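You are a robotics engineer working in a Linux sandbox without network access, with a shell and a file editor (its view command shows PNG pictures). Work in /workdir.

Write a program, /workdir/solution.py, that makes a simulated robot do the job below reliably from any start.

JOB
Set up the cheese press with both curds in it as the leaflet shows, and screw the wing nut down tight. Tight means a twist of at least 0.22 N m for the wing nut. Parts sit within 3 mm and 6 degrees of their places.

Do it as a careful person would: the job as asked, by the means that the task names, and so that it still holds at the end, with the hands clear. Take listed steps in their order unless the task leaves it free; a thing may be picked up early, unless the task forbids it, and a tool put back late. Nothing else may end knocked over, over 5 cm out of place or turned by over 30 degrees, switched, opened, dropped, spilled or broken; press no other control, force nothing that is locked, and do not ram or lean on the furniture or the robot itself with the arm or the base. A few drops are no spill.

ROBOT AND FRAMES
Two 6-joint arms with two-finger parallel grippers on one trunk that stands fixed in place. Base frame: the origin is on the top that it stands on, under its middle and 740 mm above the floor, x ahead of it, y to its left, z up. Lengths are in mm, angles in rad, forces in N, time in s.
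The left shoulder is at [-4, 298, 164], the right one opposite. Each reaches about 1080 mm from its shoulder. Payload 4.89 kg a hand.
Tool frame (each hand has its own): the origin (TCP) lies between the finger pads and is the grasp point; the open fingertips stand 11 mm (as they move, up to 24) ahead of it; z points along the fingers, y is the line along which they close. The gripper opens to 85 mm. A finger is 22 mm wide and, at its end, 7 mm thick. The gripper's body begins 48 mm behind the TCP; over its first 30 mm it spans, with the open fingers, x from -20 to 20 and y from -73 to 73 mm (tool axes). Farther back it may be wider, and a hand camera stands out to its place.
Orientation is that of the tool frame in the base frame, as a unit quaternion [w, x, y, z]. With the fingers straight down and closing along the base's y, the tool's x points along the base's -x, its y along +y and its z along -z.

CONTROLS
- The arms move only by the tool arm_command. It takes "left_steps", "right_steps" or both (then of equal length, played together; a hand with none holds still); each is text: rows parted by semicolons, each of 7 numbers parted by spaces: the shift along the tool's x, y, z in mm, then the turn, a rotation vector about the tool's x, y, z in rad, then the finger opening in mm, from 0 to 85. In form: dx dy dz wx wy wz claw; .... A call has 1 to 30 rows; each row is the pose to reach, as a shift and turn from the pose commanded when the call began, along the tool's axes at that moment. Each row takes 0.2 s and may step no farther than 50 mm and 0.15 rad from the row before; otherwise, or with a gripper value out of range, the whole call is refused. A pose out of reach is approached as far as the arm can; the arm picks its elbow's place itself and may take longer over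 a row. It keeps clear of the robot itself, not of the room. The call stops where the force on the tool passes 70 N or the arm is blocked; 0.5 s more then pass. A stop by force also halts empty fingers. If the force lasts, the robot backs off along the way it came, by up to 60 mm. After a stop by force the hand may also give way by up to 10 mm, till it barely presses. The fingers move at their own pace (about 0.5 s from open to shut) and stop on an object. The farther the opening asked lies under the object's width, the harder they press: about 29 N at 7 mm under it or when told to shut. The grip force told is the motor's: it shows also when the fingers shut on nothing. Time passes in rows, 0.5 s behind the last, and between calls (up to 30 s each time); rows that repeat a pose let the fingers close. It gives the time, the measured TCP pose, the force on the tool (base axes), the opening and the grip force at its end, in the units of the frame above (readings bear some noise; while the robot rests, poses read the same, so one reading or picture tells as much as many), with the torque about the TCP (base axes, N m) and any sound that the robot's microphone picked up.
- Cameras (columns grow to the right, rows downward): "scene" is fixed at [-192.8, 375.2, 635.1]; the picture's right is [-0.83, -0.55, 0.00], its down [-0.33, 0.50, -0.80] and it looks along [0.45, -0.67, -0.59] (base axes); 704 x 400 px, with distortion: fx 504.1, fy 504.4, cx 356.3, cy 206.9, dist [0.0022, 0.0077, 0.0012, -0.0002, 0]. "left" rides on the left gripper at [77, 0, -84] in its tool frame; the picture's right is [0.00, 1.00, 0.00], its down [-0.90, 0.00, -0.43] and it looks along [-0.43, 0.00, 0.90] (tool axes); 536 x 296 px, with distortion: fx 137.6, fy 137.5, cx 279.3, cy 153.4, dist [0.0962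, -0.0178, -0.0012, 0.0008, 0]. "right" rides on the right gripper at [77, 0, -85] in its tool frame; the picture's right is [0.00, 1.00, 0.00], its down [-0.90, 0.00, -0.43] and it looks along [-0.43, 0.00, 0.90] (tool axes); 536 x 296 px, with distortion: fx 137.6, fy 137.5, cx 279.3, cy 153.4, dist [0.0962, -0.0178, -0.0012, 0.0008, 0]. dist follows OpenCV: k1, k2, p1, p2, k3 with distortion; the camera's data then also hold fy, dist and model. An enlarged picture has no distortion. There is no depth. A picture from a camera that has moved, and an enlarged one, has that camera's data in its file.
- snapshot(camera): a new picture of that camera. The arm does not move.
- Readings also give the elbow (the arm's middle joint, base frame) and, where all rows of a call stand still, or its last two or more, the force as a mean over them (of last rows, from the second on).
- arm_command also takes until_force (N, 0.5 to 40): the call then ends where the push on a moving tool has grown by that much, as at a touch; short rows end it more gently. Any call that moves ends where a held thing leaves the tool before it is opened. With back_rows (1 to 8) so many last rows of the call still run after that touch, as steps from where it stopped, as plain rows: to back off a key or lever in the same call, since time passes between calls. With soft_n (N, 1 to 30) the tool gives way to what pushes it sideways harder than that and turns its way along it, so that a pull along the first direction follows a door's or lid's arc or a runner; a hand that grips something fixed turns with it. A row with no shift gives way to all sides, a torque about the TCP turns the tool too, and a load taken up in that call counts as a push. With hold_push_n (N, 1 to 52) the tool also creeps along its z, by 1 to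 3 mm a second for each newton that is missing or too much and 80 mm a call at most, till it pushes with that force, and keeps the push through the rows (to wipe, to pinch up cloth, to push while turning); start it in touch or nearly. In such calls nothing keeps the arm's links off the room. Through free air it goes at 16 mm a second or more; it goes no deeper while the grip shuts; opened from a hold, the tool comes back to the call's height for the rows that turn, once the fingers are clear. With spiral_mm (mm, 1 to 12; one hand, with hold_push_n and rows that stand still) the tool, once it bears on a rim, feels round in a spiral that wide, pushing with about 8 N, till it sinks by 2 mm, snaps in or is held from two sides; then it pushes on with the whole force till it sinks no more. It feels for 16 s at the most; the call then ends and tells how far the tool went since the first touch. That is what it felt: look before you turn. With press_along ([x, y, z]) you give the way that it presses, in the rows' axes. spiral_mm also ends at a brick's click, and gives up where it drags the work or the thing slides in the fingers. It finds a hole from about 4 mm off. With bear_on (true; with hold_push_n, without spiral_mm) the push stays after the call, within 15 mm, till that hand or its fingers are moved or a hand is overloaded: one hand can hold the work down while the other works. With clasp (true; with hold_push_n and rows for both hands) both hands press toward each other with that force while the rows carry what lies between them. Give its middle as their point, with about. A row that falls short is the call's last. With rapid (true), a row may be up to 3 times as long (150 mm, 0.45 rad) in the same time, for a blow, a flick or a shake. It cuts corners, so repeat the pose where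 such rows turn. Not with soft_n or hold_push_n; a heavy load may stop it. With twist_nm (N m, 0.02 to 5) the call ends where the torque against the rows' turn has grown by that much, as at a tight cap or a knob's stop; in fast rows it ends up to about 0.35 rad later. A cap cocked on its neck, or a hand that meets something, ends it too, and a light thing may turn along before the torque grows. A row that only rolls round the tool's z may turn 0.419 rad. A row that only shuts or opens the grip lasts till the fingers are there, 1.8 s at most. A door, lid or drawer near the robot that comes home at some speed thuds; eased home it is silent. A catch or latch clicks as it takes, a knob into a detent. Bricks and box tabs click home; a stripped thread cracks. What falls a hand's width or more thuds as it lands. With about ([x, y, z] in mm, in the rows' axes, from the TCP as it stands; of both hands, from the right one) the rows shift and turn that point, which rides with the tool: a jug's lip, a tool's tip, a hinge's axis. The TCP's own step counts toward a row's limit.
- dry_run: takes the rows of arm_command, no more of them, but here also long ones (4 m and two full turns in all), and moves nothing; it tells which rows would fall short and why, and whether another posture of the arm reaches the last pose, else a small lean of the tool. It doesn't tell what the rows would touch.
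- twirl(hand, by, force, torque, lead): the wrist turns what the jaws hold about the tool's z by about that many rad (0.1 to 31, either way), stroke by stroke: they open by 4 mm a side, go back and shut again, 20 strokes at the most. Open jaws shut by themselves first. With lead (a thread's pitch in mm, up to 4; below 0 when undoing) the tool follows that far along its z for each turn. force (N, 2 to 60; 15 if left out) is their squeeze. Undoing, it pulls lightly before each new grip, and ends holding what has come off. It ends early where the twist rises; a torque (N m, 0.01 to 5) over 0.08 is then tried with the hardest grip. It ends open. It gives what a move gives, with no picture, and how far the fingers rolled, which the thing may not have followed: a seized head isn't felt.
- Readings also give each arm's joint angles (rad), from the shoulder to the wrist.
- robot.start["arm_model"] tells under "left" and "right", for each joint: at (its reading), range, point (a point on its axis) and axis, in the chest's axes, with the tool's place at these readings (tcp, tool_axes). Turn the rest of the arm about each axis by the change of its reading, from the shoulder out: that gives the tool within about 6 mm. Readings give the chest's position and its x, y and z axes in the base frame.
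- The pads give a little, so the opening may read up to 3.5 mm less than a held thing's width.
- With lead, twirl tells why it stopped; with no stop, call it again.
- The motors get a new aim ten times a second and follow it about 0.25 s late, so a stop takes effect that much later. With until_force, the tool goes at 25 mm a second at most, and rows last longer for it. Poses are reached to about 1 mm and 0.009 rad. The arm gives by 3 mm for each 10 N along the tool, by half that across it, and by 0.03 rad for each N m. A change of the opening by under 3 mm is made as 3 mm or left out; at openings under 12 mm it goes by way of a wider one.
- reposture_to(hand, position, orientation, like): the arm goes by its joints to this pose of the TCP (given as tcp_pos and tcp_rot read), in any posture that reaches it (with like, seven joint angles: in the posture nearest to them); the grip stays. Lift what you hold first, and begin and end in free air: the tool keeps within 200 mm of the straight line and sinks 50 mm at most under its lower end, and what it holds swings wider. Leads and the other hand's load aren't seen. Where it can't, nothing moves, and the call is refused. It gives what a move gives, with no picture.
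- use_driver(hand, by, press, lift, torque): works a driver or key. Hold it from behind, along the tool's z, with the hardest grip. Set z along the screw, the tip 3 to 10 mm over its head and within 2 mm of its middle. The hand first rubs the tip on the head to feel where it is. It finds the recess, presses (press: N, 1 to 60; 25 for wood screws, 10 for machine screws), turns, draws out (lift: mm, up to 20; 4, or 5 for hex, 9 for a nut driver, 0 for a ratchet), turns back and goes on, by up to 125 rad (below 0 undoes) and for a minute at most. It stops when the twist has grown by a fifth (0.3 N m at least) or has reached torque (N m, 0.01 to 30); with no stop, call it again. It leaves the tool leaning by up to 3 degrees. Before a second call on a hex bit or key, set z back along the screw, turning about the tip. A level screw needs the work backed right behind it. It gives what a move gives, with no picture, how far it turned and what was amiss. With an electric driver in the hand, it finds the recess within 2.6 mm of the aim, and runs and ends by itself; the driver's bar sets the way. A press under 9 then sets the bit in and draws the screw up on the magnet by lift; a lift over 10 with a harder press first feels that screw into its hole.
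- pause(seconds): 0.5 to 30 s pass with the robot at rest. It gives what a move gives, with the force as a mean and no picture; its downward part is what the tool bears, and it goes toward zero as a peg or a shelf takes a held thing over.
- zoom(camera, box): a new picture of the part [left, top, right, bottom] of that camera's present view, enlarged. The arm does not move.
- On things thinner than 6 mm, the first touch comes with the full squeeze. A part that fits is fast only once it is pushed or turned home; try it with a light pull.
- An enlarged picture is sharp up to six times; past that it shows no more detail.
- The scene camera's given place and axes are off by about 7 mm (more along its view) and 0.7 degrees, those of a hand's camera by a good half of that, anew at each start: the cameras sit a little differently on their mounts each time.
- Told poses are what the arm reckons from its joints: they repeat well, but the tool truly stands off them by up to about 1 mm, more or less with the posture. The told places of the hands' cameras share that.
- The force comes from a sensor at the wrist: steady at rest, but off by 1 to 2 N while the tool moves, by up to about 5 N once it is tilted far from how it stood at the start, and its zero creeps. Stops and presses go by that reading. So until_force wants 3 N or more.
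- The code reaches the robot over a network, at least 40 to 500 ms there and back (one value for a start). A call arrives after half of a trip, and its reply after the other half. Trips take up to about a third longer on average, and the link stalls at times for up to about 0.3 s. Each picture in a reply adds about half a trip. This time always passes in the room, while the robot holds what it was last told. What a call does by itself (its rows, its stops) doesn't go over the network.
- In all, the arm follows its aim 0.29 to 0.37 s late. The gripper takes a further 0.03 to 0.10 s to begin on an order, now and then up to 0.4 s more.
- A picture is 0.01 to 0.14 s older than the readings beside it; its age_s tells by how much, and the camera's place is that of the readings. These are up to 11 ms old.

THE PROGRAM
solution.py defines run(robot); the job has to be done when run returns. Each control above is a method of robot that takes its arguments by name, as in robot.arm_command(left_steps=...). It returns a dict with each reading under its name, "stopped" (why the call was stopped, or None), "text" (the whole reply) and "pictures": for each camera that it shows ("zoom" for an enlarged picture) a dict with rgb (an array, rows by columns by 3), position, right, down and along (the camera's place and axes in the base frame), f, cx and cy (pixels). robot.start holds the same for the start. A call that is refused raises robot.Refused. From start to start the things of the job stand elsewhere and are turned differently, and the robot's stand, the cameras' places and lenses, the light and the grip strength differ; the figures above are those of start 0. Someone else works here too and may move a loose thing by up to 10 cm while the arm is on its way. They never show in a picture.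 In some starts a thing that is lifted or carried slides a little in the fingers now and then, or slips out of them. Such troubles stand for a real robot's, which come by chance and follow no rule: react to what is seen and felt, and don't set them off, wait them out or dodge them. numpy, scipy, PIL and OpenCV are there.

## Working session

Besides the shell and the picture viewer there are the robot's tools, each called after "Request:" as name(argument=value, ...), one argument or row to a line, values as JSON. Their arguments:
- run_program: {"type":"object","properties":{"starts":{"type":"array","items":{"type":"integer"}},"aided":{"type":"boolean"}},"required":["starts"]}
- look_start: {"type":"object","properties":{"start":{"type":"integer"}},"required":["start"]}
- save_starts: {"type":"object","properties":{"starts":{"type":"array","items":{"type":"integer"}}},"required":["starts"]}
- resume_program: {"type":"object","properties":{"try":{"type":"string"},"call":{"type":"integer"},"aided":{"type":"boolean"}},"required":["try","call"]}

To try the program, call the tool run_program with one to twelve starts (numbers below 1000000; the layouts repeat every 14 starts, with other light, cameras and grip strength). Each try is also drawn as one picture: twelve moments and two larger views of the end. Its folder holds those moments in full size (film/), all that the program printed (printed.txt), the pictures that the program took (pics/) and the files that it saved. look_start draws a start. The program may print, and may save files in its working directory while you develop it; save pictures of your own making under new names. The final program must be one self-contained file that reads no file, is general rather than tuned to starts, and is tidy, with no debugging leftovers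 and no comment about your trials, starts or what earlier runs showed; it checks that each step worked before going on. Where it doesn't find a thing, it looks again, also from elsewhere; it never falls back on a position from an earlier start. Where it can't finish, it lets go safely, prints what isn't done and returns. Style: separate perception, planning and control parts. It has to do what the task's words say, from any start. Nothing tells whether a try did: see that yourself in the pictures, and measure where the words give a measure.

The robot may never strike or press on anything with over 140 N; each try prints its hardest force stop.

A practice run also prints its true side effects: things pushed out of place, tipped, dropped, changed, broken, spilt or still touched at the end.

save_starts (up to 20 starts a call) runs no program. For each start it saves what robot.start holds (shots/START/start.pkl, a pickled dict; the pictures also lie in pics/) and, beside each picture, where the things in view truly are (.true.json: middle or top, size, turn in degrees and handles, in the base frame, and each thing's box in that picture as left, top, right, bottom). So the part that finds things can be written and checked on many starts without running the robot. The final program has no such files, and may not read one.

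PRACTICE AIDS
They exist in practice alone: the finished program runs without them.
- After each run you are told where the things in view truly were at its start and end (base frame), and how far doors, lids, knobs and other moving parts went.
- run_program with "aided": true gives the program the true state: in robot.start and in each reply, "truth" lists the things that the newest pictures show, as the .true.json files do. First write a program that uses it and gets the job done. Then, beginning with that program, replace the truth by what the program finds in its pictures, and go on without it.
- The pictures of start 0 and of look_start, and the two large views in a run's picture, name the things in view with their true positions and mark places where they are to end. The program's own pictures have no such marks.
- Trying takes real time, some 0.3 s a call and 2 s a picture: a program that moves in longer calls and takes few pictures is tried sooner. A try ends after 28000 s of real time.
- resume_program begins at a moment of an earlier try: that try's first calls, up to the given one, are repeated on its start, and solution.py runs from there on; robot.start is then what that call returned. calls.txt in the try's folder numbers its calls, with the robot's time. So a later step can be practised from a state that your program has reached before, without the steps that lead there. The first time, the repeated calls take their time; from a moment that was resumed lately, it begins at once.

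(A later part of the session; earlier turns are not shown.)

```bash
cd /workdir && cat src/s3_control.py src/s1b_scan.py
```

```text
# ======================================================================================
# CONTROL
# ======================================================================================

class Trouble(Exception):
    """A step did not go as it should; it may be tried again."""


class Slipped(Trouble):
    """The held part left the fingers."""


def separation(pose, other):
    """How far two poses are apart, a turn counted at 150 mm from its axis."""
    return np.hypot(length((pose - other)[:3, 3]), 150 * length(rotation_of(inverse(pose) @ other)))


def nearest_on(path, pose):
    """The stretch of the path that passes nearest to the pose, and the nearest pose on it."""
    candidates = []
    for a, b in zip(path, path[1:]):
        row, reached = (np.r_[step[:3, 3], 150 * rotation_of(step)] for step in (inverse(a) @ b, inverse(a) @ pose))
        candidates.append(between(a, b, np.clip(row @ reached / (row @ row + 1e-9), 0, 1)))
    return min(enumerate(candidates), key=lambda candidate: separation(candidate[1], pose))


def paced(start, leg, step):
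    """Poses along the leg, at most step mm apart, that begin and end gently."""
    path = [start, *leg]
    sizes = [max(length(b[:3, 3] - a[:3, 3]) / step, length(rotation_of(inverse(a) @ b)) / 0.13, 1e-6)
             for a, b in zip(path, path[1:])]
    marks = np.r_[0, np.cumsum(sizes)]
    if marks[-1] < 0.005:
        return []
    strides = np.r_[0.5, np.ones(int(np.ceil(marks[-1])) - 1), 0.5] if step > 5 else np.ones(int(np.ceil(marks[-1])))
    poses = []
    for mark in np.cumsum(strides) / strides.sum() * marks[-1]:
        k = min(np.searchsorted(marks, mark), len(sizes))
        poses.append(between(path[k - 1], path[k], (mark - marks[k - 1]) / sizes[k - 1]))
    return poses


class Hand:
    """One of the robot's hands. Rows count from its commanded pose, so it keeps track of that as aim."""

    def __init__(self, robot, side):
        self.robot, self.side = robot, side
        self.lens = robot.start["pictures"][side]
        self.note(robot.start)
        self.aim, self.agreed = self.pose, 20
        self.opening = min(self.width, OPEN)
        self.holding = False
        self.camera = inverse(self.pose) @ camera_pose(self.lens)

    def note(self, reply):
        def reading(name):
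            return np.array(reply[f"{self.side}_{name}"], float)

        w, x, y, z = reading("tcp_rot")
        self.pose = shift(*reading("tcp_pos")) @ turn(Rotation.from_quat([x, y, z, w]).as_rotvec())
        self.joints = reading("joint angles")[[0, 1, 3, 4, 5, 6]]
        self.width, self.squeeze = float(reading("grip_width")), float(reading("grip_force"))
        self.force, self.torque = reading("force"), reading("wrist_torque")

    def rows(self, poses):
        steps = [inverse(self.aim) @ pose for pose in poses]
        text = ";".join(" ".join(f"{v:.5f}" for v in (*s[:3, 3], *rotation_of(s), self.opening)) for s in steps)
        return {f"{self.side}_steps": text}

    def play(self, poses, **options):
        """Run through the poses, a row each. Returns why the robot stopped early, or None."""
        while poses:
            swept = np.cumsum([length(rotation_of(inverse(a) @ b)) for a, b in zip([self.aim, *poses], poses)])
            count = int(np.clip((swept < PI + 0.003).sum(), 1, 30))
            start, rows, poses = self.aim, poses[:count], poses[count:]
            reply = self.robot.arm_command(**self.rows(rows), **options)
            self.note(reply)
            stop = reply["stopped"]
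            row, self.aim = nearest_on([start, *rows], self.pose) if stop else (count, rows[-1])
            if "now the measured" in (stop or "") or separation(self.aim, self.pose) > 6:
                self.aim, self.agreed, stop = self.pose, 1, stop or "the arm fell short"
            if self.holding and (self.squeeze < 0.7 or self.width < 1.2):
                self.holding = False
                raise Slipped("the part slipped out of the fingers")
            if stop and "left the tool" in stop:   # a light grip sets this off too; a picture will tell
                rest = [*rows[row:], *poses]
                poses = [*paced(self.aim, rest[:1], 20.0), *rest[1:]]
            elif stop:
                return stop
        return None

    def move(self, *legs, step=40.0):
        """Move through free air along the legs and come to rest. If the arm is held up, it goes back a little."""
        path = [self.aim]
        for leg in legs:
            path += paced(path[-1], leg, step)
        if len(path) == 1:
            return
        stop = self.play([*path[1:], path[-1], path[-1]])
        if stop:
            row, _ = nearest_on(path, self.pose)
            self.play(paced(self.aim, path[row::-1][:3], 15.0))
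            raise Trouble(f"the arm did not get through ({stop})")
        self.agreed += 1
        position = self.aim[:3, 3] + (self.pose - self.aim)[:3, 3] * max(1 / self.agreed, 0.2)
        self.aim = between(self.aim, self.pose, 1 / self.agreed)
        self.aim[:3, 3] = position

    def feel(self, goal, speed, force=4.0):
        """Go toward the goal at that speed (mm/s) until something is touched. True if it was."""
        return bool(self.play([*paced(self.aim, [goal], speed * 0.2), goal], until_force=force))

    def set_fingers(self, opening):
        self.opening = float(np.clip(opening, 0, OPEN))
        self.play([self.aim, self.aim])

    def grip(self, width):
        """Close on a thing of that width. True if it is held."""
        self.set_fingers(width - 8)
        self.holding = max(width - 3.6, 1.4) < self.width < width + 2.5 and self.squeeze > 8
        return self.holding

    def cradle(self, width):
        """Close on a soft thing just enough to carry it, well short of a dent. True if that was done."""
        for _ in range(4):
            self.set_fingers(width - 5.3)
            if self.width < width - 4.2:
                self.holding = self.squeeze > 0.7
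                break
            self.set_fingers(width + 2)
        return self.holding

    def release(self, opening):
        self.holding = False
        self.set_fingers(opening)

    def picture(self, points=None):
        """An enlarged picture that shows these points; without them, all that lies clear of the fingers."""
        height, width = self.lens["rgb"].shape[:2]
        centre = np.array([self.lens["cx"], self.lens["cy"]])
        if points is None:
            box = [centre[0] - 0.27 * width, 0, centre[0] + 0.27 * width, 0.54 * height]
        else:
            local = apply(inverse(self.pose @ self.camera), points)
            flat = (local[:, :2] / np.maximum(local[:, 2:], 10)).clip(-1.8, 1.8)
            square = (flat ** 2).sum(axis=1, keepdims=True).clip(0, 3.5)
            k1, k2 = self.lens["dist"][:2]
            pixels = centre + self.lens["f"] * flat * (1 + k1 * square + k2 * square ** 2)
            low, high = pixels.min(axis=0), pixels.max(axis=0)
            size = np.array([width, height])
            half = size / 2 * np.clip(((high - low + 12) / size).max(), 1 / 6, 1)
            middle = np.clip((low + high) / 2, half, size - half)
            box = [*(middle - half), *(middle + half)]
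        picture = self.robot.zoom(camera=self.side, box=[int(round(v)) for v in box])["pictures"]["zoom"]
        self.pose = camera_pose(picture) @ inverse(self.camera)
        return picture


# Colours as View.tints has them, less the table's: redness, blueness and brightness; then the leeway in hue.
COLOURS = {PRESS: (0.49, -0.38, -0.15, 0.13), PAN: (0.19, 0.09, -0.05, 0.16), MOULD: (0.20, 0.09, 0.25, 0.10),
           CURD: (0.23, 0.04, 0.65, 0.13), FOLLOWER: (0.40, -0.21, 0.05, 0.12), BAR: (0.46, -0.40, -0.55, 0.18),
           SPRING: (0.87, 0.00, -0.60, 0.30), WASHER: (0.30, 0.03, -0.05, 0.14), NUT: (0.35, -0.62, -0.60, 0.33),
           SLATE: (0.14, 0.19, 0.05, 0.08), PEG_BLOCK: (0.30, -0.12, -0.05, 0.10)}
PEG_TOP = 20.0   # where the washer waits
CELL = 2.5
FOUND = 0.32   # the least agreement with the pictures at which a part counts as seen
ZENITH = np.array([0.1, 0.1, 1e5])


def table_colour(views):
    tints = np.vstack([view.tints[::4, ::4].reshape(-1, 3) for view in views])
    colour = np.median(tints[(tints[:, 0] < -0.07) & (tints[:, 1] < 0.02)], axis=0)
    return np.median(tints[length(tints[:, :2] - colour[:2]) < 0.12], axis=0)


def is_table(tints):
    """Whether colours, less the table's, show the bare table."""
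    return length(tints[..., :2]) < 0.125 - 0.04 * tints[..., 2].clip(-1.5, 0)


def likeness(shape, tints):
    *colour, leeway = COLOURS[shape]
    return np.exp(-0.5 * length((tints - np.float32(colour)) / np.float32([leeway, leeway, 0.7])) ** 2)


def face(shape, pose, eye):
    """Points on the side of a part that the eye sees, a little inside its outline."""
    points = shape.cloud[::len(shape.cloud) // 400 + 1]
    local_eye = apply(inverse(pose), eye)
    points = points[~shape.solid.hides(points, local_eye, -0.3)]
    depth = shape.solid.distance(points - 1.5 * unit(local_eye - points))
    return apply(pose, points[depth <= np.median(depth) + 0.1])


def surface_tints(part, views, table, screens=()):
    tints = [np.zeros((0, 3))]
    for view in views:
        points = face(part.shape, part.pose, view.eye)
        tints.append(view.tints[view.sample(points[view.sees(points, screens)])[0]] - table)
    return np.vstack(tints)


def on_table(shape):
    """The slack of a part that stands on the table."""
    return [5, 5, 0.4, 0, 0, 0.05 if shape.period else 0]


def stances(shape):
    """The ways in which a loose part may rest."""
    poses = [np.eye(4)]
    if shape is WASHER:
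        poses.append(shift(z=PEG_TOP))
    if shape in (MOULD, CURD, SPRING):
        poses.append(shift(-shape.height / 2, 0, shape.radius) @ turn(Y * PI / 2))
    return poses


class Scan:
    """The table as a set of views shows it, on a grid of cells."""

    def __init__(self, views, table):
        self.views, self.table = views, table
        x, y = np.meshgrid(np.arange(-120, 740, CELL), np.arange(-800, 340, CELL))
        self.cells = np.dstack([x, y, 0 * x])
        self.levels = {}
        self.bare = ndimage.binary_opening(self.shows_table(self.cells) > 0, np.ones((3, 3)))
        patches, _ = ndimage.label(self.bare)
        main = patches == np.bincount(patches[self.bare], minlength=2).argmax()
        self.top = self.region(cv2.boxPoints(cv2.minAreaRect(self.cells[main][:, :2].astype(np.float32))))

    def region(self, points, grow=0.0):
        """The cells under the hull of the points."""
        mask = np.zeros(self.cells.shape[:2], np.uint8)
        corners = np.rint((points[:, :2] - self.cells[0, 0, :2]) / CELL).astype(np.int32)
        cv2.fillConvexPoly(mask, cv2.convexHull(corners), 1)
        return ndimage.distance_transform_edt(1 - mask) * CELL <= grow if mask.any() else mask > 0

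    def shows_table(self, points):
        """How many views see the bare table through each point."""
        count = 0
        for view in self.views:
            index, seen = view.sample(points)
            count += seen & ndimage.binary_erosion(is_table(view.tints - self.table), np.ones((3, 3)))[index]
        return count

    def level(self, z):
        """For each cell at that height: the edge that the views agree on, with its angle doubled, and the colour."""
        if z not in self.levels:
            edges, tints, count = 0, 0, 0
            for view in self.views:
                pixels = view.project(self.cells + Z * z).astype(np.float32)
                seen, tint, dx, dy = (cv2.remap(image, pixels, None, cv2.INTER_NEAREST)
                                      for image in (view.open, view.tints, *view.slopes))
                by_y, by_x = np.gradient(pixels, axis=(0, 1))
                along = by_x + 1j * by_y
                doubled = ((dx * along[..., :1] + dy * along[..., 1:]) ** 2).sum(axis=2)
                clear = np.maximum(np.sqrt((dx * dx + dy * dy).sum(axis=2)) - 1.5 * view.grain, 0)
                edges += seen * doubled / (abs(doubled) + 1e-12) * clear / (clear + 0.02)
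                tints += seen[..., None] * (tint - self.table)
                count += seen.astype(np.float32)
            self.levels[z] = edges / (count + 1), tints / np.maximum(count, 1)[..., None]
        return self.levels[z]

    @staticmethod
    def gather(layer, points, weights):
        """For each cell, the weighted mean of layer(z) over the points, taken as offsets from the cell."""
        steps = np.rint(points[:, :2] / CELL).astype(int)
        reach, heights = abs(steps).max(), 8 * np.rint(points[:, 2] / 8).astype(int)
        total = 0
        for z in np.unique(heights):
            kernel = np.zeros((2 * reach + 1,) * 2, np.float32)
            np.add.at(kernel, tuple((steps[heights == z] + reach).T[::-1]), weights[heights == z])
            total += cv2.filter2D(np.ascontiguousarray(layer(z)), -1, kernel, borderType=cv2.BORDER_CONSTANT)
        return total / len(points)

    def guesses(self, shape, stance, allowed, count):
        """The poses in that stance whose outline and colour from above match best, with their scores."""
        colour = functools.lru_cache(maxsize=None)(lambda z: likeness(shape, self.level(z)[1]))
        yaws = np.arange(0, PI if lean_of(stance) else shape.period or 0.01, np.clip(9 / shape.radius, 0.1, 0.4))
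        eye = apply(inverse(stance), ZENITH)
        points, tangents = shape.outline(eye)
        points, tangents = apply(stance, points), tangents @ stance[:3, :3].T
        level = (points[:, 2] > 3) & (points[:, 2] < 70) & (abs(tangents[:, 2]) < 0.8)
        top = face(shape, stance, ZENITH)
        top = top[top[:, 2] < 70]
        low, high = top.min(axis=0) - 9, top.max(axis=0) + 9
        border = np.vstack([side for side, _ in rectangle(*(high - low)[:2] / 2, np.median(top[:, 2]))])
        patch = np.vstack([top, border + (low + high) * [0.5, 0.5, 0]])
        contrast = np.r_[np.full(len(top), 1 / len(top)), np.full(len(border), -1 / len(border))] * len(patch)
        scores = []
        for yaw in yaws:
            doubled = -np.exp(2j * (np.arctan2(tangents[level, 1], tangents[level, 0]) + yaw))
            outline = apply(turn(Z * yaw), points[level])
            scores.append(self.gather(lambda z: self.level(z)[0].real, outline, doubled.real)
                          + self.gather(lambda z: self.level(z)[0].imag, outline, doubled.imag)
                          + 0.6 * self.gather(colour, apply(turn(Z * yaw), patch), contrast))
        best, turned = np.max(scores, axis=0) * allowed, np.argmax(scores, axis=0)
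        found = []
        for _ in range(count):
            cell = np.unravel_index(best.argmax(), best.shape)
            found.append((best[cell], placed(self.cells[cell], yaws[turned[cell]]) @ stance))
            best[length(self.cells - self.cells[cell]) < min(shape.radius, 30)] = 0
        return found

    def calibrate(self):
        """Correct the camera's mount roughly, from the parts that are found even without that."""
        parts = [Part(shape, pose) for shape, count in ((PRESS, 1), (PAN, 1), (MOULD, 2))
                 for _, pose in self.guesses(shape, np.eye(4), self.top, count)]
        calibrate(self.views[0].mount, [(part, self.views, on_table(part.shape)) for part in parts])

    def verify(self, shape, pose, screens, askew=False):
        """Fit a guess to the views. Returns how well outline and colour agree, and the part."""
        screens = [(solid, place) for solid, place in screens if flat_gap(place, pose) < 170]
        spin = min(3 / shape.radius, 0.2) if shape.period or lean_of(pose) > 0.5 else 0
        rise = 0.5 if shape in (PRESS, SLATE, PEG_BLOCK) else 4
        fitted, quality = fit(shape, pose, self.views, [2.5, 2.5, rise, 0, 0, spin], screens=screens)
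        if askew or shape is CURD:
            tilt = min(4 / shape.radius, 0.12)
            leaning, better = fit(shape, fitted, self.views, [2.5, 2.5, 3, tilt, tilt, 3 * spin], screens=screens)
            if better > quality + 0.04:
                fitted, quality = leaning, better
        part = Part(shape, fitted)
        tints = surface_tints(part, self.views, self.table, screens)
        if not len(tints) or part.cloud[:, 2].min() < -6:
            return 0.0, part
        return quality * np.sqrt(np.median(likeness(shape, tints))), part

    def find_press(self, before=None, riders=()):
        """The press's pose, or None. riders are the parts that were on it when it stood at the pose before."""
        poses = [pose for _, pose in self.guesses(PRESS, np.eye(4), self.top, 3)]
        if before is not None:
            poses = [before, *(placed(pose[:3, 3], yaw_of(before) + wrapped(yaw_of(pose) - yaw_of(before), PI))
                               for pose in poses)]
        fits = [self.verify(PRESS, pose, [(part.shape.solid, pose @ inverse(before) @ part.pose) for part in riders])
                for pose in poses]
        log("find", "press", fits)
        merit, press = max(fits, key=lambda entry: entry[0])
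        return press.pose if merit > FOUND else None

    def find(self, shape, count, known, hints=()):
        """Up to count parts of that shape, apart from the known ones. hints are further poses to try."""
        allowed, screens = self.top.copy(), [part.screen for part in known]
        for part in known:
            if part.shape not in (SLATE, PEG_BLOCK):
                allowed &= ~self.region(part.cloud, 5)
        guesses = [guess for stance in stances(shape) for guess in self.guesses(shape, stance, allowed, count + 2)]
        least = 0.6 * max(score for score, _ in guesses)
        fits = [self.verify(shape, pose, screens) for score, pose in guesses if score > least]
        fits += [self.verify(shape, pose, screens, askew=True) for pose in hints]
        log("find", shape.name, fits)
        found = []
        for merit, part in sorted(fits, key=lambda entry: -entry[0]):
            if merit > FOUND and all(length(part.middle - other.middle) > 1.6 * shape.radius for other in found):
                found.append(part)
        return found[:count]

    def clutter(self, known, robot):
        """Points on whatever else stands on the table, as tall as the views leave room for.

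        robot is the capsules that stand on the table.
        """
        suspect = self.top & ~self.bare
        for part in known:
            suspect &= ~self.region(part.cloud, 7)
        points = self.cells[suspect]
        screens = [part.screen for part in known]
        seen = sum(view.sample(points)[1] & ~hidden(points, view.eye, screens, 4.0) for view in self.views)
        suspect[suspect] = (seen > 0) & (capsule_distance(points + 10 * Z, robot) > 25)
        suspect = ndimage.binary_dilation(ndimage.binary_opening(suspect, np.ones((4, 4))))[::3, ::3]
        columns = self.cells[::3, ::3][suspect][:, None] + np.arange(4, 290, 8.0)[:, None] * Z
        filled = np.logical_and.accumulate(self.shows_table(columns) == 0, axis=1)
        heights = np.zeros(suspect.shape, int)
        heights[suspect] = filled.sum(axis=1)
        buried = ndimage.minimum_filter(heights, 3)[suspect] - 1
        return columns[filled & (np.arange(filled.shape[1]) >= buried[:, None])]
```

```bash
cd /workdir && cat src/s4_job.py
```

```text
# ======================================================================================
# THE JOB
# ======================================================================================

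PAN_TOP = BOARD_TOP + PAN_FLOOR
CURD_TOP = PAN_TOP + MOULD_FLOOR + CURD.height
BAR_TOP = CURD_TOP + FOLLOWER_SHOULDER + BAR.height
WASHER_TOP = BAR_TOP + SPRING.height + WASHER.height
THREAD_START = ROD_TOP - 6   # the nut slips on this far before the thread takes it
SIDES = (SEAT_OFFSET, -SEAT_OFFSET)
LEAFLET = [
    Seat(PAN, 0, BOARD_TOP, ROD_TOP),
    *(Seat(MOULD, side, PAN_TOP, BOARD_TOP + 10) for side in SIDES),
    *(Seat(CURD, side, PAN_TOP + MOULD_FLOOR, PAN_TOP + MOULD.height) for side in SIDES),
    *(Seat(FOLLOWER, side, CURD_TOP, PAN_TOP + MOULD.height) for side in SIDES),
    Seat(BAR, 0, BAR_TOP - BAR.height, ROD_TOP),
    Seat(SPRING, 0, BAR_TOP, ROD_TOP),
    Seat(WASHER, 0, BAR_TOP + SPRING.height, ROD_TOP),
    Seat(NUT, 0, THREAD_START, ROD_TOP),
]
TIGHT, AIMED_TWIST = 0.22, 0.30   # N m: what the job asks, and what is applied to be sure of it
RUNNING_TWIST = 0.1               # N m: more than a free nut takes
BEARING = 12.0                    # N: the push that keeps the press from turning along
ATTEMPTS = 6                      # for each step

OVERHEAD = 380.0   # the hand clears all that stands on the table at this height
# Where the hand looks from: distance and bearing from the arm's foot, and its heading.
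SURVEY = [(330, -60, -150), (330, -25, -120), (480, -15, -90), (580, -10, -30), (640, 0, -80), (660, 18, -20),
          (720, 42, 0), (620, 50, 0), (560, 68, 0), (480, 48, -30), (330, 70, -20), (330, 40, -50),
          (330, 10, -80), (480, 15, -30)]
SECOND_SURVEY = [(420, 0, 40), (420, 35, 100), (600, 30, 90), (640, 65, 40), (520, 80, 60), (360, 60, 30),
                 (330, 20, -20), (330, -15, -60), (420, -35, -50), (330, -80, -110)]
# How it looks at the rod's tip: heading from the outward direction, tilt, and a shift along the tool's x.
CLOSE_LOOKS = [(-140, 0, 0), (-90, 0.4, 0), (-90, -0.5, 0), (0, 0, -70), (60, 0, 0), (90, -0.4, -40)]


class Missing(Trouble):
    """A part is not where it was seen before."""

    def __init__(self, part):
        super().__init__(f"the {part.shape.name} is not where it was")


class Workshop:
    """The robot at the table, with what it knows about the things on it."""

    def __init__(self, robot):
        self.robot = robot
        self.hand, self.arm, self.mount = Hand(robot, "right"), Arm(robot.start, "right"), Mount()
        self.fixtures, self.clutter = MAST, np.zeros((0, 3))
        self.press, self.props, self.loose, self.built = None, [], [], {}
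        self.load, self.hold = None, None   # the held part, with its pose in the tool frame, and how it is held
        self.depth_error = 0.0
        self.overview, self.table = [], None   # the last survey's views, and the table's colour

    # ---- getting about and looking ----

    @property
    def parts(self):
        return [self.press, *self.built.values(), *self.props, *self.loose] if self.press else []

    @property
    def opening(self):
        return max(self.hand.opening, self.hand.width)

    @property
    def rod_end(self):
        return Part(ROD_END, self.press.pose @ shift(z=ROD_TOP))

    def space(self, *without):
        low = self.clutter[:, 2] < LOW
        clouds = [part.cloud for part in self.parts if part not in without]
        return Space(self.arm, self.fixtures, np.vstack([self.clutter[~low], *clouds]), self.clutter[low])

    def screens(self, target):
        return [part.screen for part in self.parts if part is not target and flat_gap(part.pose, target.pose) < 200
                and not (target.shape is ROD_END and part is self.press)]

    def travel(self, *goals):
        """Go to the first of the goals to which there is a way."""
        for goal in goals:
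            legs = self.space().route(self.hand.aim, goal, self.opening, self.load)
            if legs:
                return self.hand.move(*legs)
            log("no route", self.hand.aim[:3, 3], goal[:3, 3])
        raise Trouble("there is no free way for the arm")

    def look(self, part=None, margin=8.0):
        """A view of the part, or of all that lies ahead of the fingers."""
        points = None
        if part:
            low, high = part.shape.solid.bounds
            points = apply(part.pose, list(itertools.product(*zip(low - margin, high + margin))))
        picture = self.hand.picture(points)
        screens = [(gripper(round(self.hand.width))[2], self.hand.pose)]
        centres, radii = beads(np.vstack([self.fixtures, self.arm.capsules(self.hand.joints)[:5]]))
        if self.load:
            screens.append((self.load.shape.solid, self.hand.pose @ self.load.pose))
        if part:
            eye = np.array(picture["position"])
            nearer = length(centres - eye) - radii < length(part.middle - eye)
            centres, radii = centres[nearer], radii[nearer]
        elif self.load:
            cloud = apply(self.hand.pose, self.load.cloud[::5])
            centres, radii = np.vstack([centres, cloud]), np.r_[radii, np.full(len(cloud), 8.0)]
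        return View(picture, self.mount, screens, (centres, radii))

    def clear_the_view(self):
        """Raise both hands and turn the left arm out of the way."""
        hand, arm = Hand(self.robot, "left"), Arm(self.robot.start, "left")
        for each in (self.hand, hand):
            each.move([shift(z=max(OVERHEAD - each.aim[2, 3], 0)) @ each.aim])
        hand.move(arm.sweep(hand.aim, tool_down([500, 820, OVERHEAD + 120], 0.5)))
        self.fixtures = np.vstack([MAST, arm.capsules(hand.joints) + [0, 0, 0, 0, 0, 0, ARM_BERTH]])

    def survey(self, stations):
        views = []
        for distance, bearing, heading in stations:
            position = apply(placed(self.arm.foot * [1, 1, 0], np.radians(bearing)), [distance, 0, OVERHEAD])
            station = tool_down(position, np.radians(heading))
            if self.hand.aim[2, 3] < OVERHEAD - 5:
                self.travel(station)
            else:
                self.hand.move(self.arm.sweep(self.hand.aim, station))
            views.append(self.look())
        return views

    def take_stock(self):
        """Find the press and all parts that are still to go on it, from more places if one is missing."""
        self.overview = []
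        for stations in (SURVEY, SECOND_SURVEY):
            self.overview += self.survey(stations)
            if self.table is None:
                self.table = table_colour(self.overview)
                Scan(self.overview, self.table).calibrate()
            missing = self.sort_out(Scan(self.overview, self.table))
            if not missing:
                return
        raise Trouble(f"the {missing[0].name} was not found")

    def sort_out(self, scan):
        """Take over what the scan shows. Returns the shapes that it doesn't show."""
        pose = scan.find_press(self.press and self.press.pose, self.built.values())
        if pose is None:
            return [PRESS]
        self.press = self.press or Part(PRESS, pose)
        self.move_press(pose @ inverse(self.press.pose))
        self.props, self.loose, missing = [], [], []
        for shape in (SLATE, PEG_BLOCK):
            self.props += scan.find(shape, 1, self.parts)
        seats = [seat for seat in LEAFLET if seat not in self.built][bool(self.load):]
        for shape, count in collections.Counter(seat.shape for seat in seats).items():
            next_up = shape is seats[0].shape and not self.load
            found = scan.find(shape, count, self.parts, [seats[0].home(pose)] if next_up else [])
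            self.loose += found
            missing += [shape] * (count - len(found))
        self.clutter = scan.clutter(self.parts, np.vstack([self.fixtures, self.arm.capsules(self.hand.joints)[:1]]))
        log("stock", [(p.shape.name, p.middle.round().tolist(), round(np.degrees(lean_of(p.pose)))) for p in self.parts], missing)
        return missing

    def calibrate_camera(self):
        """Look at the rod's tip from all round, and find from that and the survey how the camera sits."""
        tip, close = self.rod_end, []
        outward = np.arctan2(*(tip.middle - self.arm.foot)[1::-1])
        for heading, tilt, aside in CLOSE_LOOKS:
            tool = tool_down(tip.pose[:3, 3], outward + np.radians(heading), tilt) @ shift(aside, 0, -60)
            if np.isfinite(self.space().discomfort([tool], self.opening)):
                self.travel(tool)
                close.append(self.look(tip, 15))
                self.refit(self.rod_end, close[-1:], 2.5)
        large = [part for part in self.parts if part.shape in (PRESS, PAN, MOULD) and abs(part.pose[2, 3]) < 3]
        sightings = [(part, self.overview, on_table(part.shape)) for part in large]
        quality = calibrate(self.mount, [*sightings, (tip, close, on_table(ROD_END))])
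        log("mount", self.mount.error[:3, 3], rotation_of(self.mount.error) * 1000, quality, len(close), tip.pose[:3, 3], self.press.pose[:3, 3])

    def refit(self, part, views, reach, tilt=0.0):
        """Fit a part to the views, letting it be off by about reach mm."""
        lying = abs(part.pose[2, 2]) < 0.9
        spin = 0.2 if part.shape is NUT or lying else reach / part.shape.radius * bool(part.shape.period)
        pose, quality = fit(part.shape, part.pose, views, [reach, reach, min(reach, 1.5), tilt, tilt, spin],
                            screens=self.screens(part))
        log("refit", part.shape.name, len(views), (pose - part.pose)[:3, 3], np.degrees(wrapped(yaw_of(pose) - yaw_of(part.pose))), np.degrees(lean_of(pose)), quality, show=(views, part.shape, pose, self.screens(part)))
        if quality < FOUND:
            raise Missing(part)
        part.pose = pose

    def inspect(self, part, tool, through=False, tilt=0.0):
        """Measure a part from two places near the tool pose."""
        views = []
        for pose in vantages(self.space(), tool, self.opening, self.load, part, self.screens(part), through):
            self.travel(pose, tool)
            views.append(self.look(part))
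        self.refit(part, views, 2.5, tilt)

    def check_load(self, unmoved=False):
        """Measure how the held part lies between the fingers.

        A single picture misjudges the depth a little. It shows by how much while the part is still unmoved.
        """
        load, self.load = self.load, None
        view, tool = self.look(Part(load.shape, self.hand.pose @ load.pose), 10), self.hand.pose
        sight = unit(load.middle - CAMERA[:3, 3])
        expected = tool @ shift(*sight * self.depth_error * (not unmoved)) @ load.pose
        frame = tool @ shift(z=finger_reach(self.hand.width) - 6)
        sag = 0.03 if load.shape is PAN else 0.006
        shape = CURD.squeezed(self.hand.width) if load.shape is CURD else load.shape
        pose, quality = fit(shape, expected, [view], [1.0, 0.5, 1.0, sag, 0.03, 0.006], frame)
        slid, better = fit(shape, expected, [view], [3.5, 0.5, 3.5, sag, 0.12, 0.006], frame)
        if better > quality + 0.05:
            pose, quality = slid, better
            log("slid", (inverse(tool) @ (pose - expected))[:3, 3], np.degrees(rotation_of(inverse(expected) @ pose)))
        found = Part(load.shape, inverse(tool) @ pose if quality > 0.25 else inverse(tool) @ expected)
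        if unmoved:
            self.depth_error = (found.middle - load.middle) @ sight
        self.load = Part(load.shape, shift(*-sight * self.depth_error) @ found.pose)
        log("load", load.shape.name, self.load.middle - load.middle, np.degrees(rotation_of(inverse(load.pose) @ self.load.pose)), self.depth_error, quality, better, show=([view], shape, tool @ self.load.pose, []))

    # ---- taking and setting down ----

    def take(self, part, seat):
        """Pick a loose part up. Returns whether it can be seated as it is held."""
        grasp, direct = choose_grasp(self.space(part), part, seat, self.press.pose)
        if grasp is None:
            raise Trouble(f"the hand can't get at the {part.shape.name}")
        log("grasp", part.shape.name, grasp.hold, np.degrees(PI - lean_of(grasp.tool)), grasp.cost, direct)
        part.pose = grasp.part
        self.hand.opening = grasp.hold.opening
        leaning = abs(part.pose[2, 2]) < 0.9995
        self.inspect(part, backed(part.pose @ grasp.tool, STANDOFF), True, 0.05 * leaning)
        tool = part.pose @ grasp.tool
        self.hand.move([backed(tool, STANDOFF - 10)], step=15.0)
        blocked = self.hand.feel(tool, 20) and separation(self.hand.pose, tool) > 2.5
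        if blocked or not (self.hand.cradle if part.shape is CURD else self.hand.grip)(grasp.hold.width):
            log("no grip", blocked, (self.hand.pose - tool)[:3, 3], self.hand.width, self.hand.squeeze)
            self.hand.release(grasp.hold.opening)
            self.hand.move([backed(tool, STANDOFF)])
            raise Missing(part)
        self.load, self.hold = Part(part.shape, inverse(self.hand.pose) @ part.pose), grasp.hold
        self.loose.remove(part)
        self.check_load(unmoved=True)
        self.hand.move([shift(z=16) @ tool], step=8.0)
        self.check_load()
        return direct

    def let_go(self):
        """Open the fingers and draw back."""
        self.load = None
        self.hand.release(min(self.hold.opening, self.hold.width + 12))
        self.hand.move([shift(z=30) @ self.hand.aim], step=10.0)

    def set_aside(self):
        """Stand the held part on the table. Returns it."""
        shape, grip = self.load.shape, inverse(self.load.pose)
        spot = free_spot(self.space(), Part(shape, self.hand.pose @ self.load.pose), self.hold, grip, self.press.pose)
        if spot is None:
            raise Trouble(f"there is no room to set the {shape.name} down")
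        log("aside", spot[:3, 3])
        self.travel(shift(z=12) @ spot @ grip)
        self.check_load()
        grip = inverse(self.load.pose)
        self.hand.move([shift(z=8) @ spot @ grip], step=15.0)
        self.hand.feel(shift(z=-3) @ spot @ grip, 6, 3)
        self.let_go()
        self.loose.append(Part(shape, spot))
        return self.loose[-1]

    # ---- seating ----

    def move_press(self, change):
        for part in (self.press, *self.built.values()):
            part.pose = change @ part.pose

    def guide(self, seat):
        """The part that gives a seat beside the rod its place."""
        shape = PAN if seat.shape is MOULD else MOULD
        return next(part for s, part in self.built.items() if s.shape is shape and s.offset in (0, seat.offset))

    def home(self, seat):
        if not seat.offset:
            return seat.home(self.press.pose)
        x, y, _ = apply(self.guide(seat).pose, X * seat.offset * (seat.shape is MOULD))
        return placed([x, y, seat.level], yaw_of(self.press.pose))

    def sight(self, seat, tool):
        """Measure the seat from near the tool pose."""
        if seat.offset:
            self.inspect(self.guide(seat), tool)
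            return
        tip = self.rod_end
        self.inspect(tip, tool)
        self.move_press(shift(*(tip.pose - self.rod_end.pose)[:2, 3]))
        if seat.shape in (PAN, BAR):
            before = self.press.pose
            self.refit(self.press, [self.look(self.press)], 1.0)
            turned, self.press.pose = yaw_of(inverse(before) @ self.press.pose), before
            self.move_press(before @ turn(Z * turned) @ inverse(before))

    def line_up(self, seat):
        """Bring the held part to just above its seat. Returns the pose in which it is to go home."""
        shape, rise, grip = seat.shape, seat.entry - seat.level, inverse(self.load.pose)
        planned = self.home(seat)
        if shape is NUT:
            target, _ = way_to_screw(self.space(), [planned @ turn(Z * k * PI / 8) for k in range(16)], grip)
        else:
            _, target = way_to_set(self.space(), shape, planned, seat.entry, self.hold, grip)
        if target is None:
            self.set_aside()
            raise Trouble(f"the hand has no room to seat the {shape.name}")
        self.sight(seat, shift(z=rise + 14) @ target @ grip)
        target = self.home(seat) @ inverse(planned) @ target
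        self.travel(shift(z=rise + 12) @ target @ grip)
        self.check_load()
        self.hand.move([shift(z=rise + 4) @ target @ inverse(self.load.pose)], step=15.0)
        return target

    def lower(self, seat, target):
        """Feel the held part into its seat. True if it got there."""
        shape, rise, grip = seat.shape, seat.entry - seat.level, inverse(self.load.pose)
        home = release_pose(shape, target, grip, seat.entry + target[2, 3] - seat.level, self.hold.width)
        deepest = shift(z=0 if shape in (CURD, FOLLOWER) else -3) @ home
        touched = rise > 10 and self.hand.feel(shift(z=rise - 7) @ target @ grip, 5)
        if not touched and rise > 25:
            touched = self.hand.feel(shift(z=12) @ home, 25)
        if not touched:
            touched = self.hand.feel(deepest, 5, 3)
        log("lowered", touched, (self.hand.pose - home)[:3, 3], self.hand.force)
        if shape is NUT and (self.hand.pose - home)[2, 3] > 1:   # the rod's chamfer centres it under a firmer push
            self.hand.feel(deepest, 4, 6)
            log("pushed", (self.hand.pose - home)[:3, 3], self.hand.force)
        return (self.hand.pose - home)[2, 3] < (1 if shape is NUT else 3)

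    def put(self, seat):
        """Bring the held part home, measuring anew each time that it catches on something. Returns it."""
        for _ in range(3):
            target = self.line_up(seat)
            above = self.hand.aim
            if self.lower(seat, target):
                self.let_go()
                self.loose.append(Part(seat.shape, target))
                return self.loose[-1]
            self.hand.move([shift(z=10) @ above], step=8.0)
            self.check_load()
        self.set_aside()
        raise Trouble(f"the {seat.shape.name} did not go home")

    def lookout(self, part):
        """A tool pose over a part of the press."""
        if flat_gap(self.hand.aim, part.pose) < 100 and self.hand.aim[2, 3] < ROD_TOP + 100:
            return shift(z=max(part.middle[2] + 45 - self.hand.aim[2, 3], 0)) @ self.hand.aim
        return tool_down([*part.middle[:2], ROD_TOP + 70], np.arctan2(*(part.middle - self.arm.foot)[1::-1]))

    def confirm(self, seat, part):
        """Look at a part from two sides, and count it as built in if it is home. True if it is."""
        self.inspect(part, self.lookout(part), tilt=min(1.5 / part.shape.radius, 0.04))
        home = self.home(seat)
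        log("confirm", (part.middle - Part(part.shape, home).middle), is_home(part.shape, part.pose, home))
        if is_home(part.shape, part.pose, home):
            self.loose.remove(part)
            yaw = yaw_of(home) + wrapped(yaw_of(part.pose) - yaw_of(home), PI)
            self.built[seat] = Part(part.shape, placed([*part.middle[:2], seat.level], yaw))
        return seat in self.built

    def fit_part(self, seat):
        """One step of the leaflet."""
        if not self.load:
            home = self.home(seat)
            part = min((p for p in self.loose if p.shape is seat.shape), key=lambda p: flat_gap(p.pose, home))
            if flat_gap(part.pose, home) < 15 and self.confirm(seat, part):
                return
            if not self.take(part, seat):
                self.take(self.set_aside(), seat)
        if not self.confirm(seat, self.put(seat)):
            raise Trouble(f"the {seat.shape.name} is not home")

    # ---- screwing ----

    def stroke(self, nut, sweep, before):
        """Grip the nut and turn it by sweep, or until it is tight.

        before is the twist that the nut has taken so far. Returns the twist that it has taken now.
        """
        hand, start, angle, sink = self.hand, self.hand.aim, 0.0, 0.0
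        idle_twist, idle_push = hand.torque[2], hand.force[2]
        if not hand.grip(HOLDS[NUT][0].width):
            log("regrip failed", hand.width, hand.squeeze)
            hand.release(WING_ROOM)
            raise Missing(nut)
        if before < RUNNING_TWIST:
            rows = [screwed(start, nut.pose, a) for a in np.arange(PI / 24, sweep + 0.01, PI / 24)]
            hand.play([*rows, rows[-1]], twist_nm=RUNNING_TWIST)
            angle = length(rotation_of(inverse(start) @ hand.aim))
        twists = [0.0, hand.torque[2] - idle_twist]
        log("stroke", np.degrees(sweep), np.degrees(angle), twists[-1], hand.pose[2, 3], hand.force, hand.width, truth=("press base", "wing nut"))
        while angle < sweep - 0.02 and np.mean(twists[-2:]) < AIMED_TWIST and twists[-1] < 1.2 * AIMED_TWIST:
            angle = min(angle + np.interp(max(before, *twists[-2:]), (0.12, 0.2, 0.26), (0.12, 0.06, 0.03)), sweep)
            sink = np.clip(sink + np.clip(0.15 * (BEARING + idle_push - hand.force[2]), -1.2, 1.2), 0, 6)
            hand.play([shift(z=-sink) @ screwed(start, nut.pose, angle)] * 2)
            twists.append(hand.torque[2] - idle_twist)
            log("step", np.degrees(angle), twists[-1], sink, hand.pose[2, 3], hand.force, hand.width, truth=("press base", "wing nut"))
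        if sink:
            hand.play([screwed(start, nut.pose, angle - 0.05)] * 2)
        hand.release(WING_ROOM)
        nut.pose = screwed(nut.pose, nut.pose, angle)
        return max(twists[-2:])

    def tighten(self):
        """Screw the nut down, stroke by stroke, until it bears on the washer and takes the twist."""
        nut, grip, twist = self.built[LEAFLET[-1]], HOLDS[NUT][0].tool(0), 0.0
        self.hand.opening = WING_ROOM
        for count in range(30):
            pose, sweep = way_to_screw(self.space(nut), NUT.guises(nut.pose), grip)
            if pose is None:
                raise Trouble("the hand has no room to turn the wing nut")
            nut.pose = pose
            if count:
                self.hand.move(self.arm.sweep(self.hand.aim, pose @ grip))
            else:
                self.inspect(nut, backed(pose @ grip, STANDOFF), True)
                self.hand.feel(nut.pose @ grip, 20)
            twist = self.stroke(nut, sweep, TIGHT if not count and pose[2, 3] < WASHER_TOP + 2 else twist)
            self.refit(nut, [self.look(nut)], 0.4)
            if twist >= AIMED_TWIST:
                break
        self.hand.move([shift(z=40) @ self.hand.aim], step=10.0)
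        self.inspect(nut, self.lookout(nut))
        log("tight", twist, nut.pose[:3, 3])
        if twist < TIGHT or nut.pose[2, 3] > WASHER_TOP + 1.5:
            raise Trouble("the wing nut is not down tight")

    # ---- getting over troubles ----

    def recover(self):
        """Get clear, see what the hand holds, and look over the table again."""
        if not self.hand.holding:
            self.load = None
        if self.hand.aim[2, 3] < OVERHEAD - 30:
            self.hand.move([shift(z=25) @ self.hand.aim], step=8.0)
        self.take_stock()

    def persist(self, step, *arguments):
        """Do a step; when it goes wrong, look at how things stand now and try again."""
        for attempt in range(ATTEMPTS):
            try:
                if attempt or not self.press:
                    self.recover()
                return step(*arguments)
            except Trouble as trouble:
                print(f"Trouble: {trouble}.")
                log("trouble")
        raise Trouble("too many attempts went wrong")

    def stand_down(self):
        """Put down what is held and raise the hand."""
        with contextlib.suppress(Trouble):
            if self.load and self.hand.holding:
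                self.set_aside()
        with contextlib.suppress(Trouble):
            self.hand.move([shift(z=max(ROD_TOP + 130 - self.hand.aim[2, 3], 0)) @ self.hand.aim], step=20.0)


def run(robot):
    workshop = Workshop(robot)
    try:
        workshop.clear_the_view()
        workshop.persist(workshop.calibrate_camera)
        for seat in LEAFLET:
            workshop.persist(workshop.fit_part, seat)
            log("built", seat.shape.name)
        workshop.persist(workshop.tighten)
        print("The press is set up and the wing nut is tight.")
    except (Trouble, robot.Refused) as trouble:
        left = [f"putting the {seat.shape.name} on" for seat in LEAFLET if seat not in workshop.built]
        print(f"Stopped: {trouble}. Not done: {', '.join([*left, 'tightening the wing nut'])}.")
    workshop.stand_down()
```

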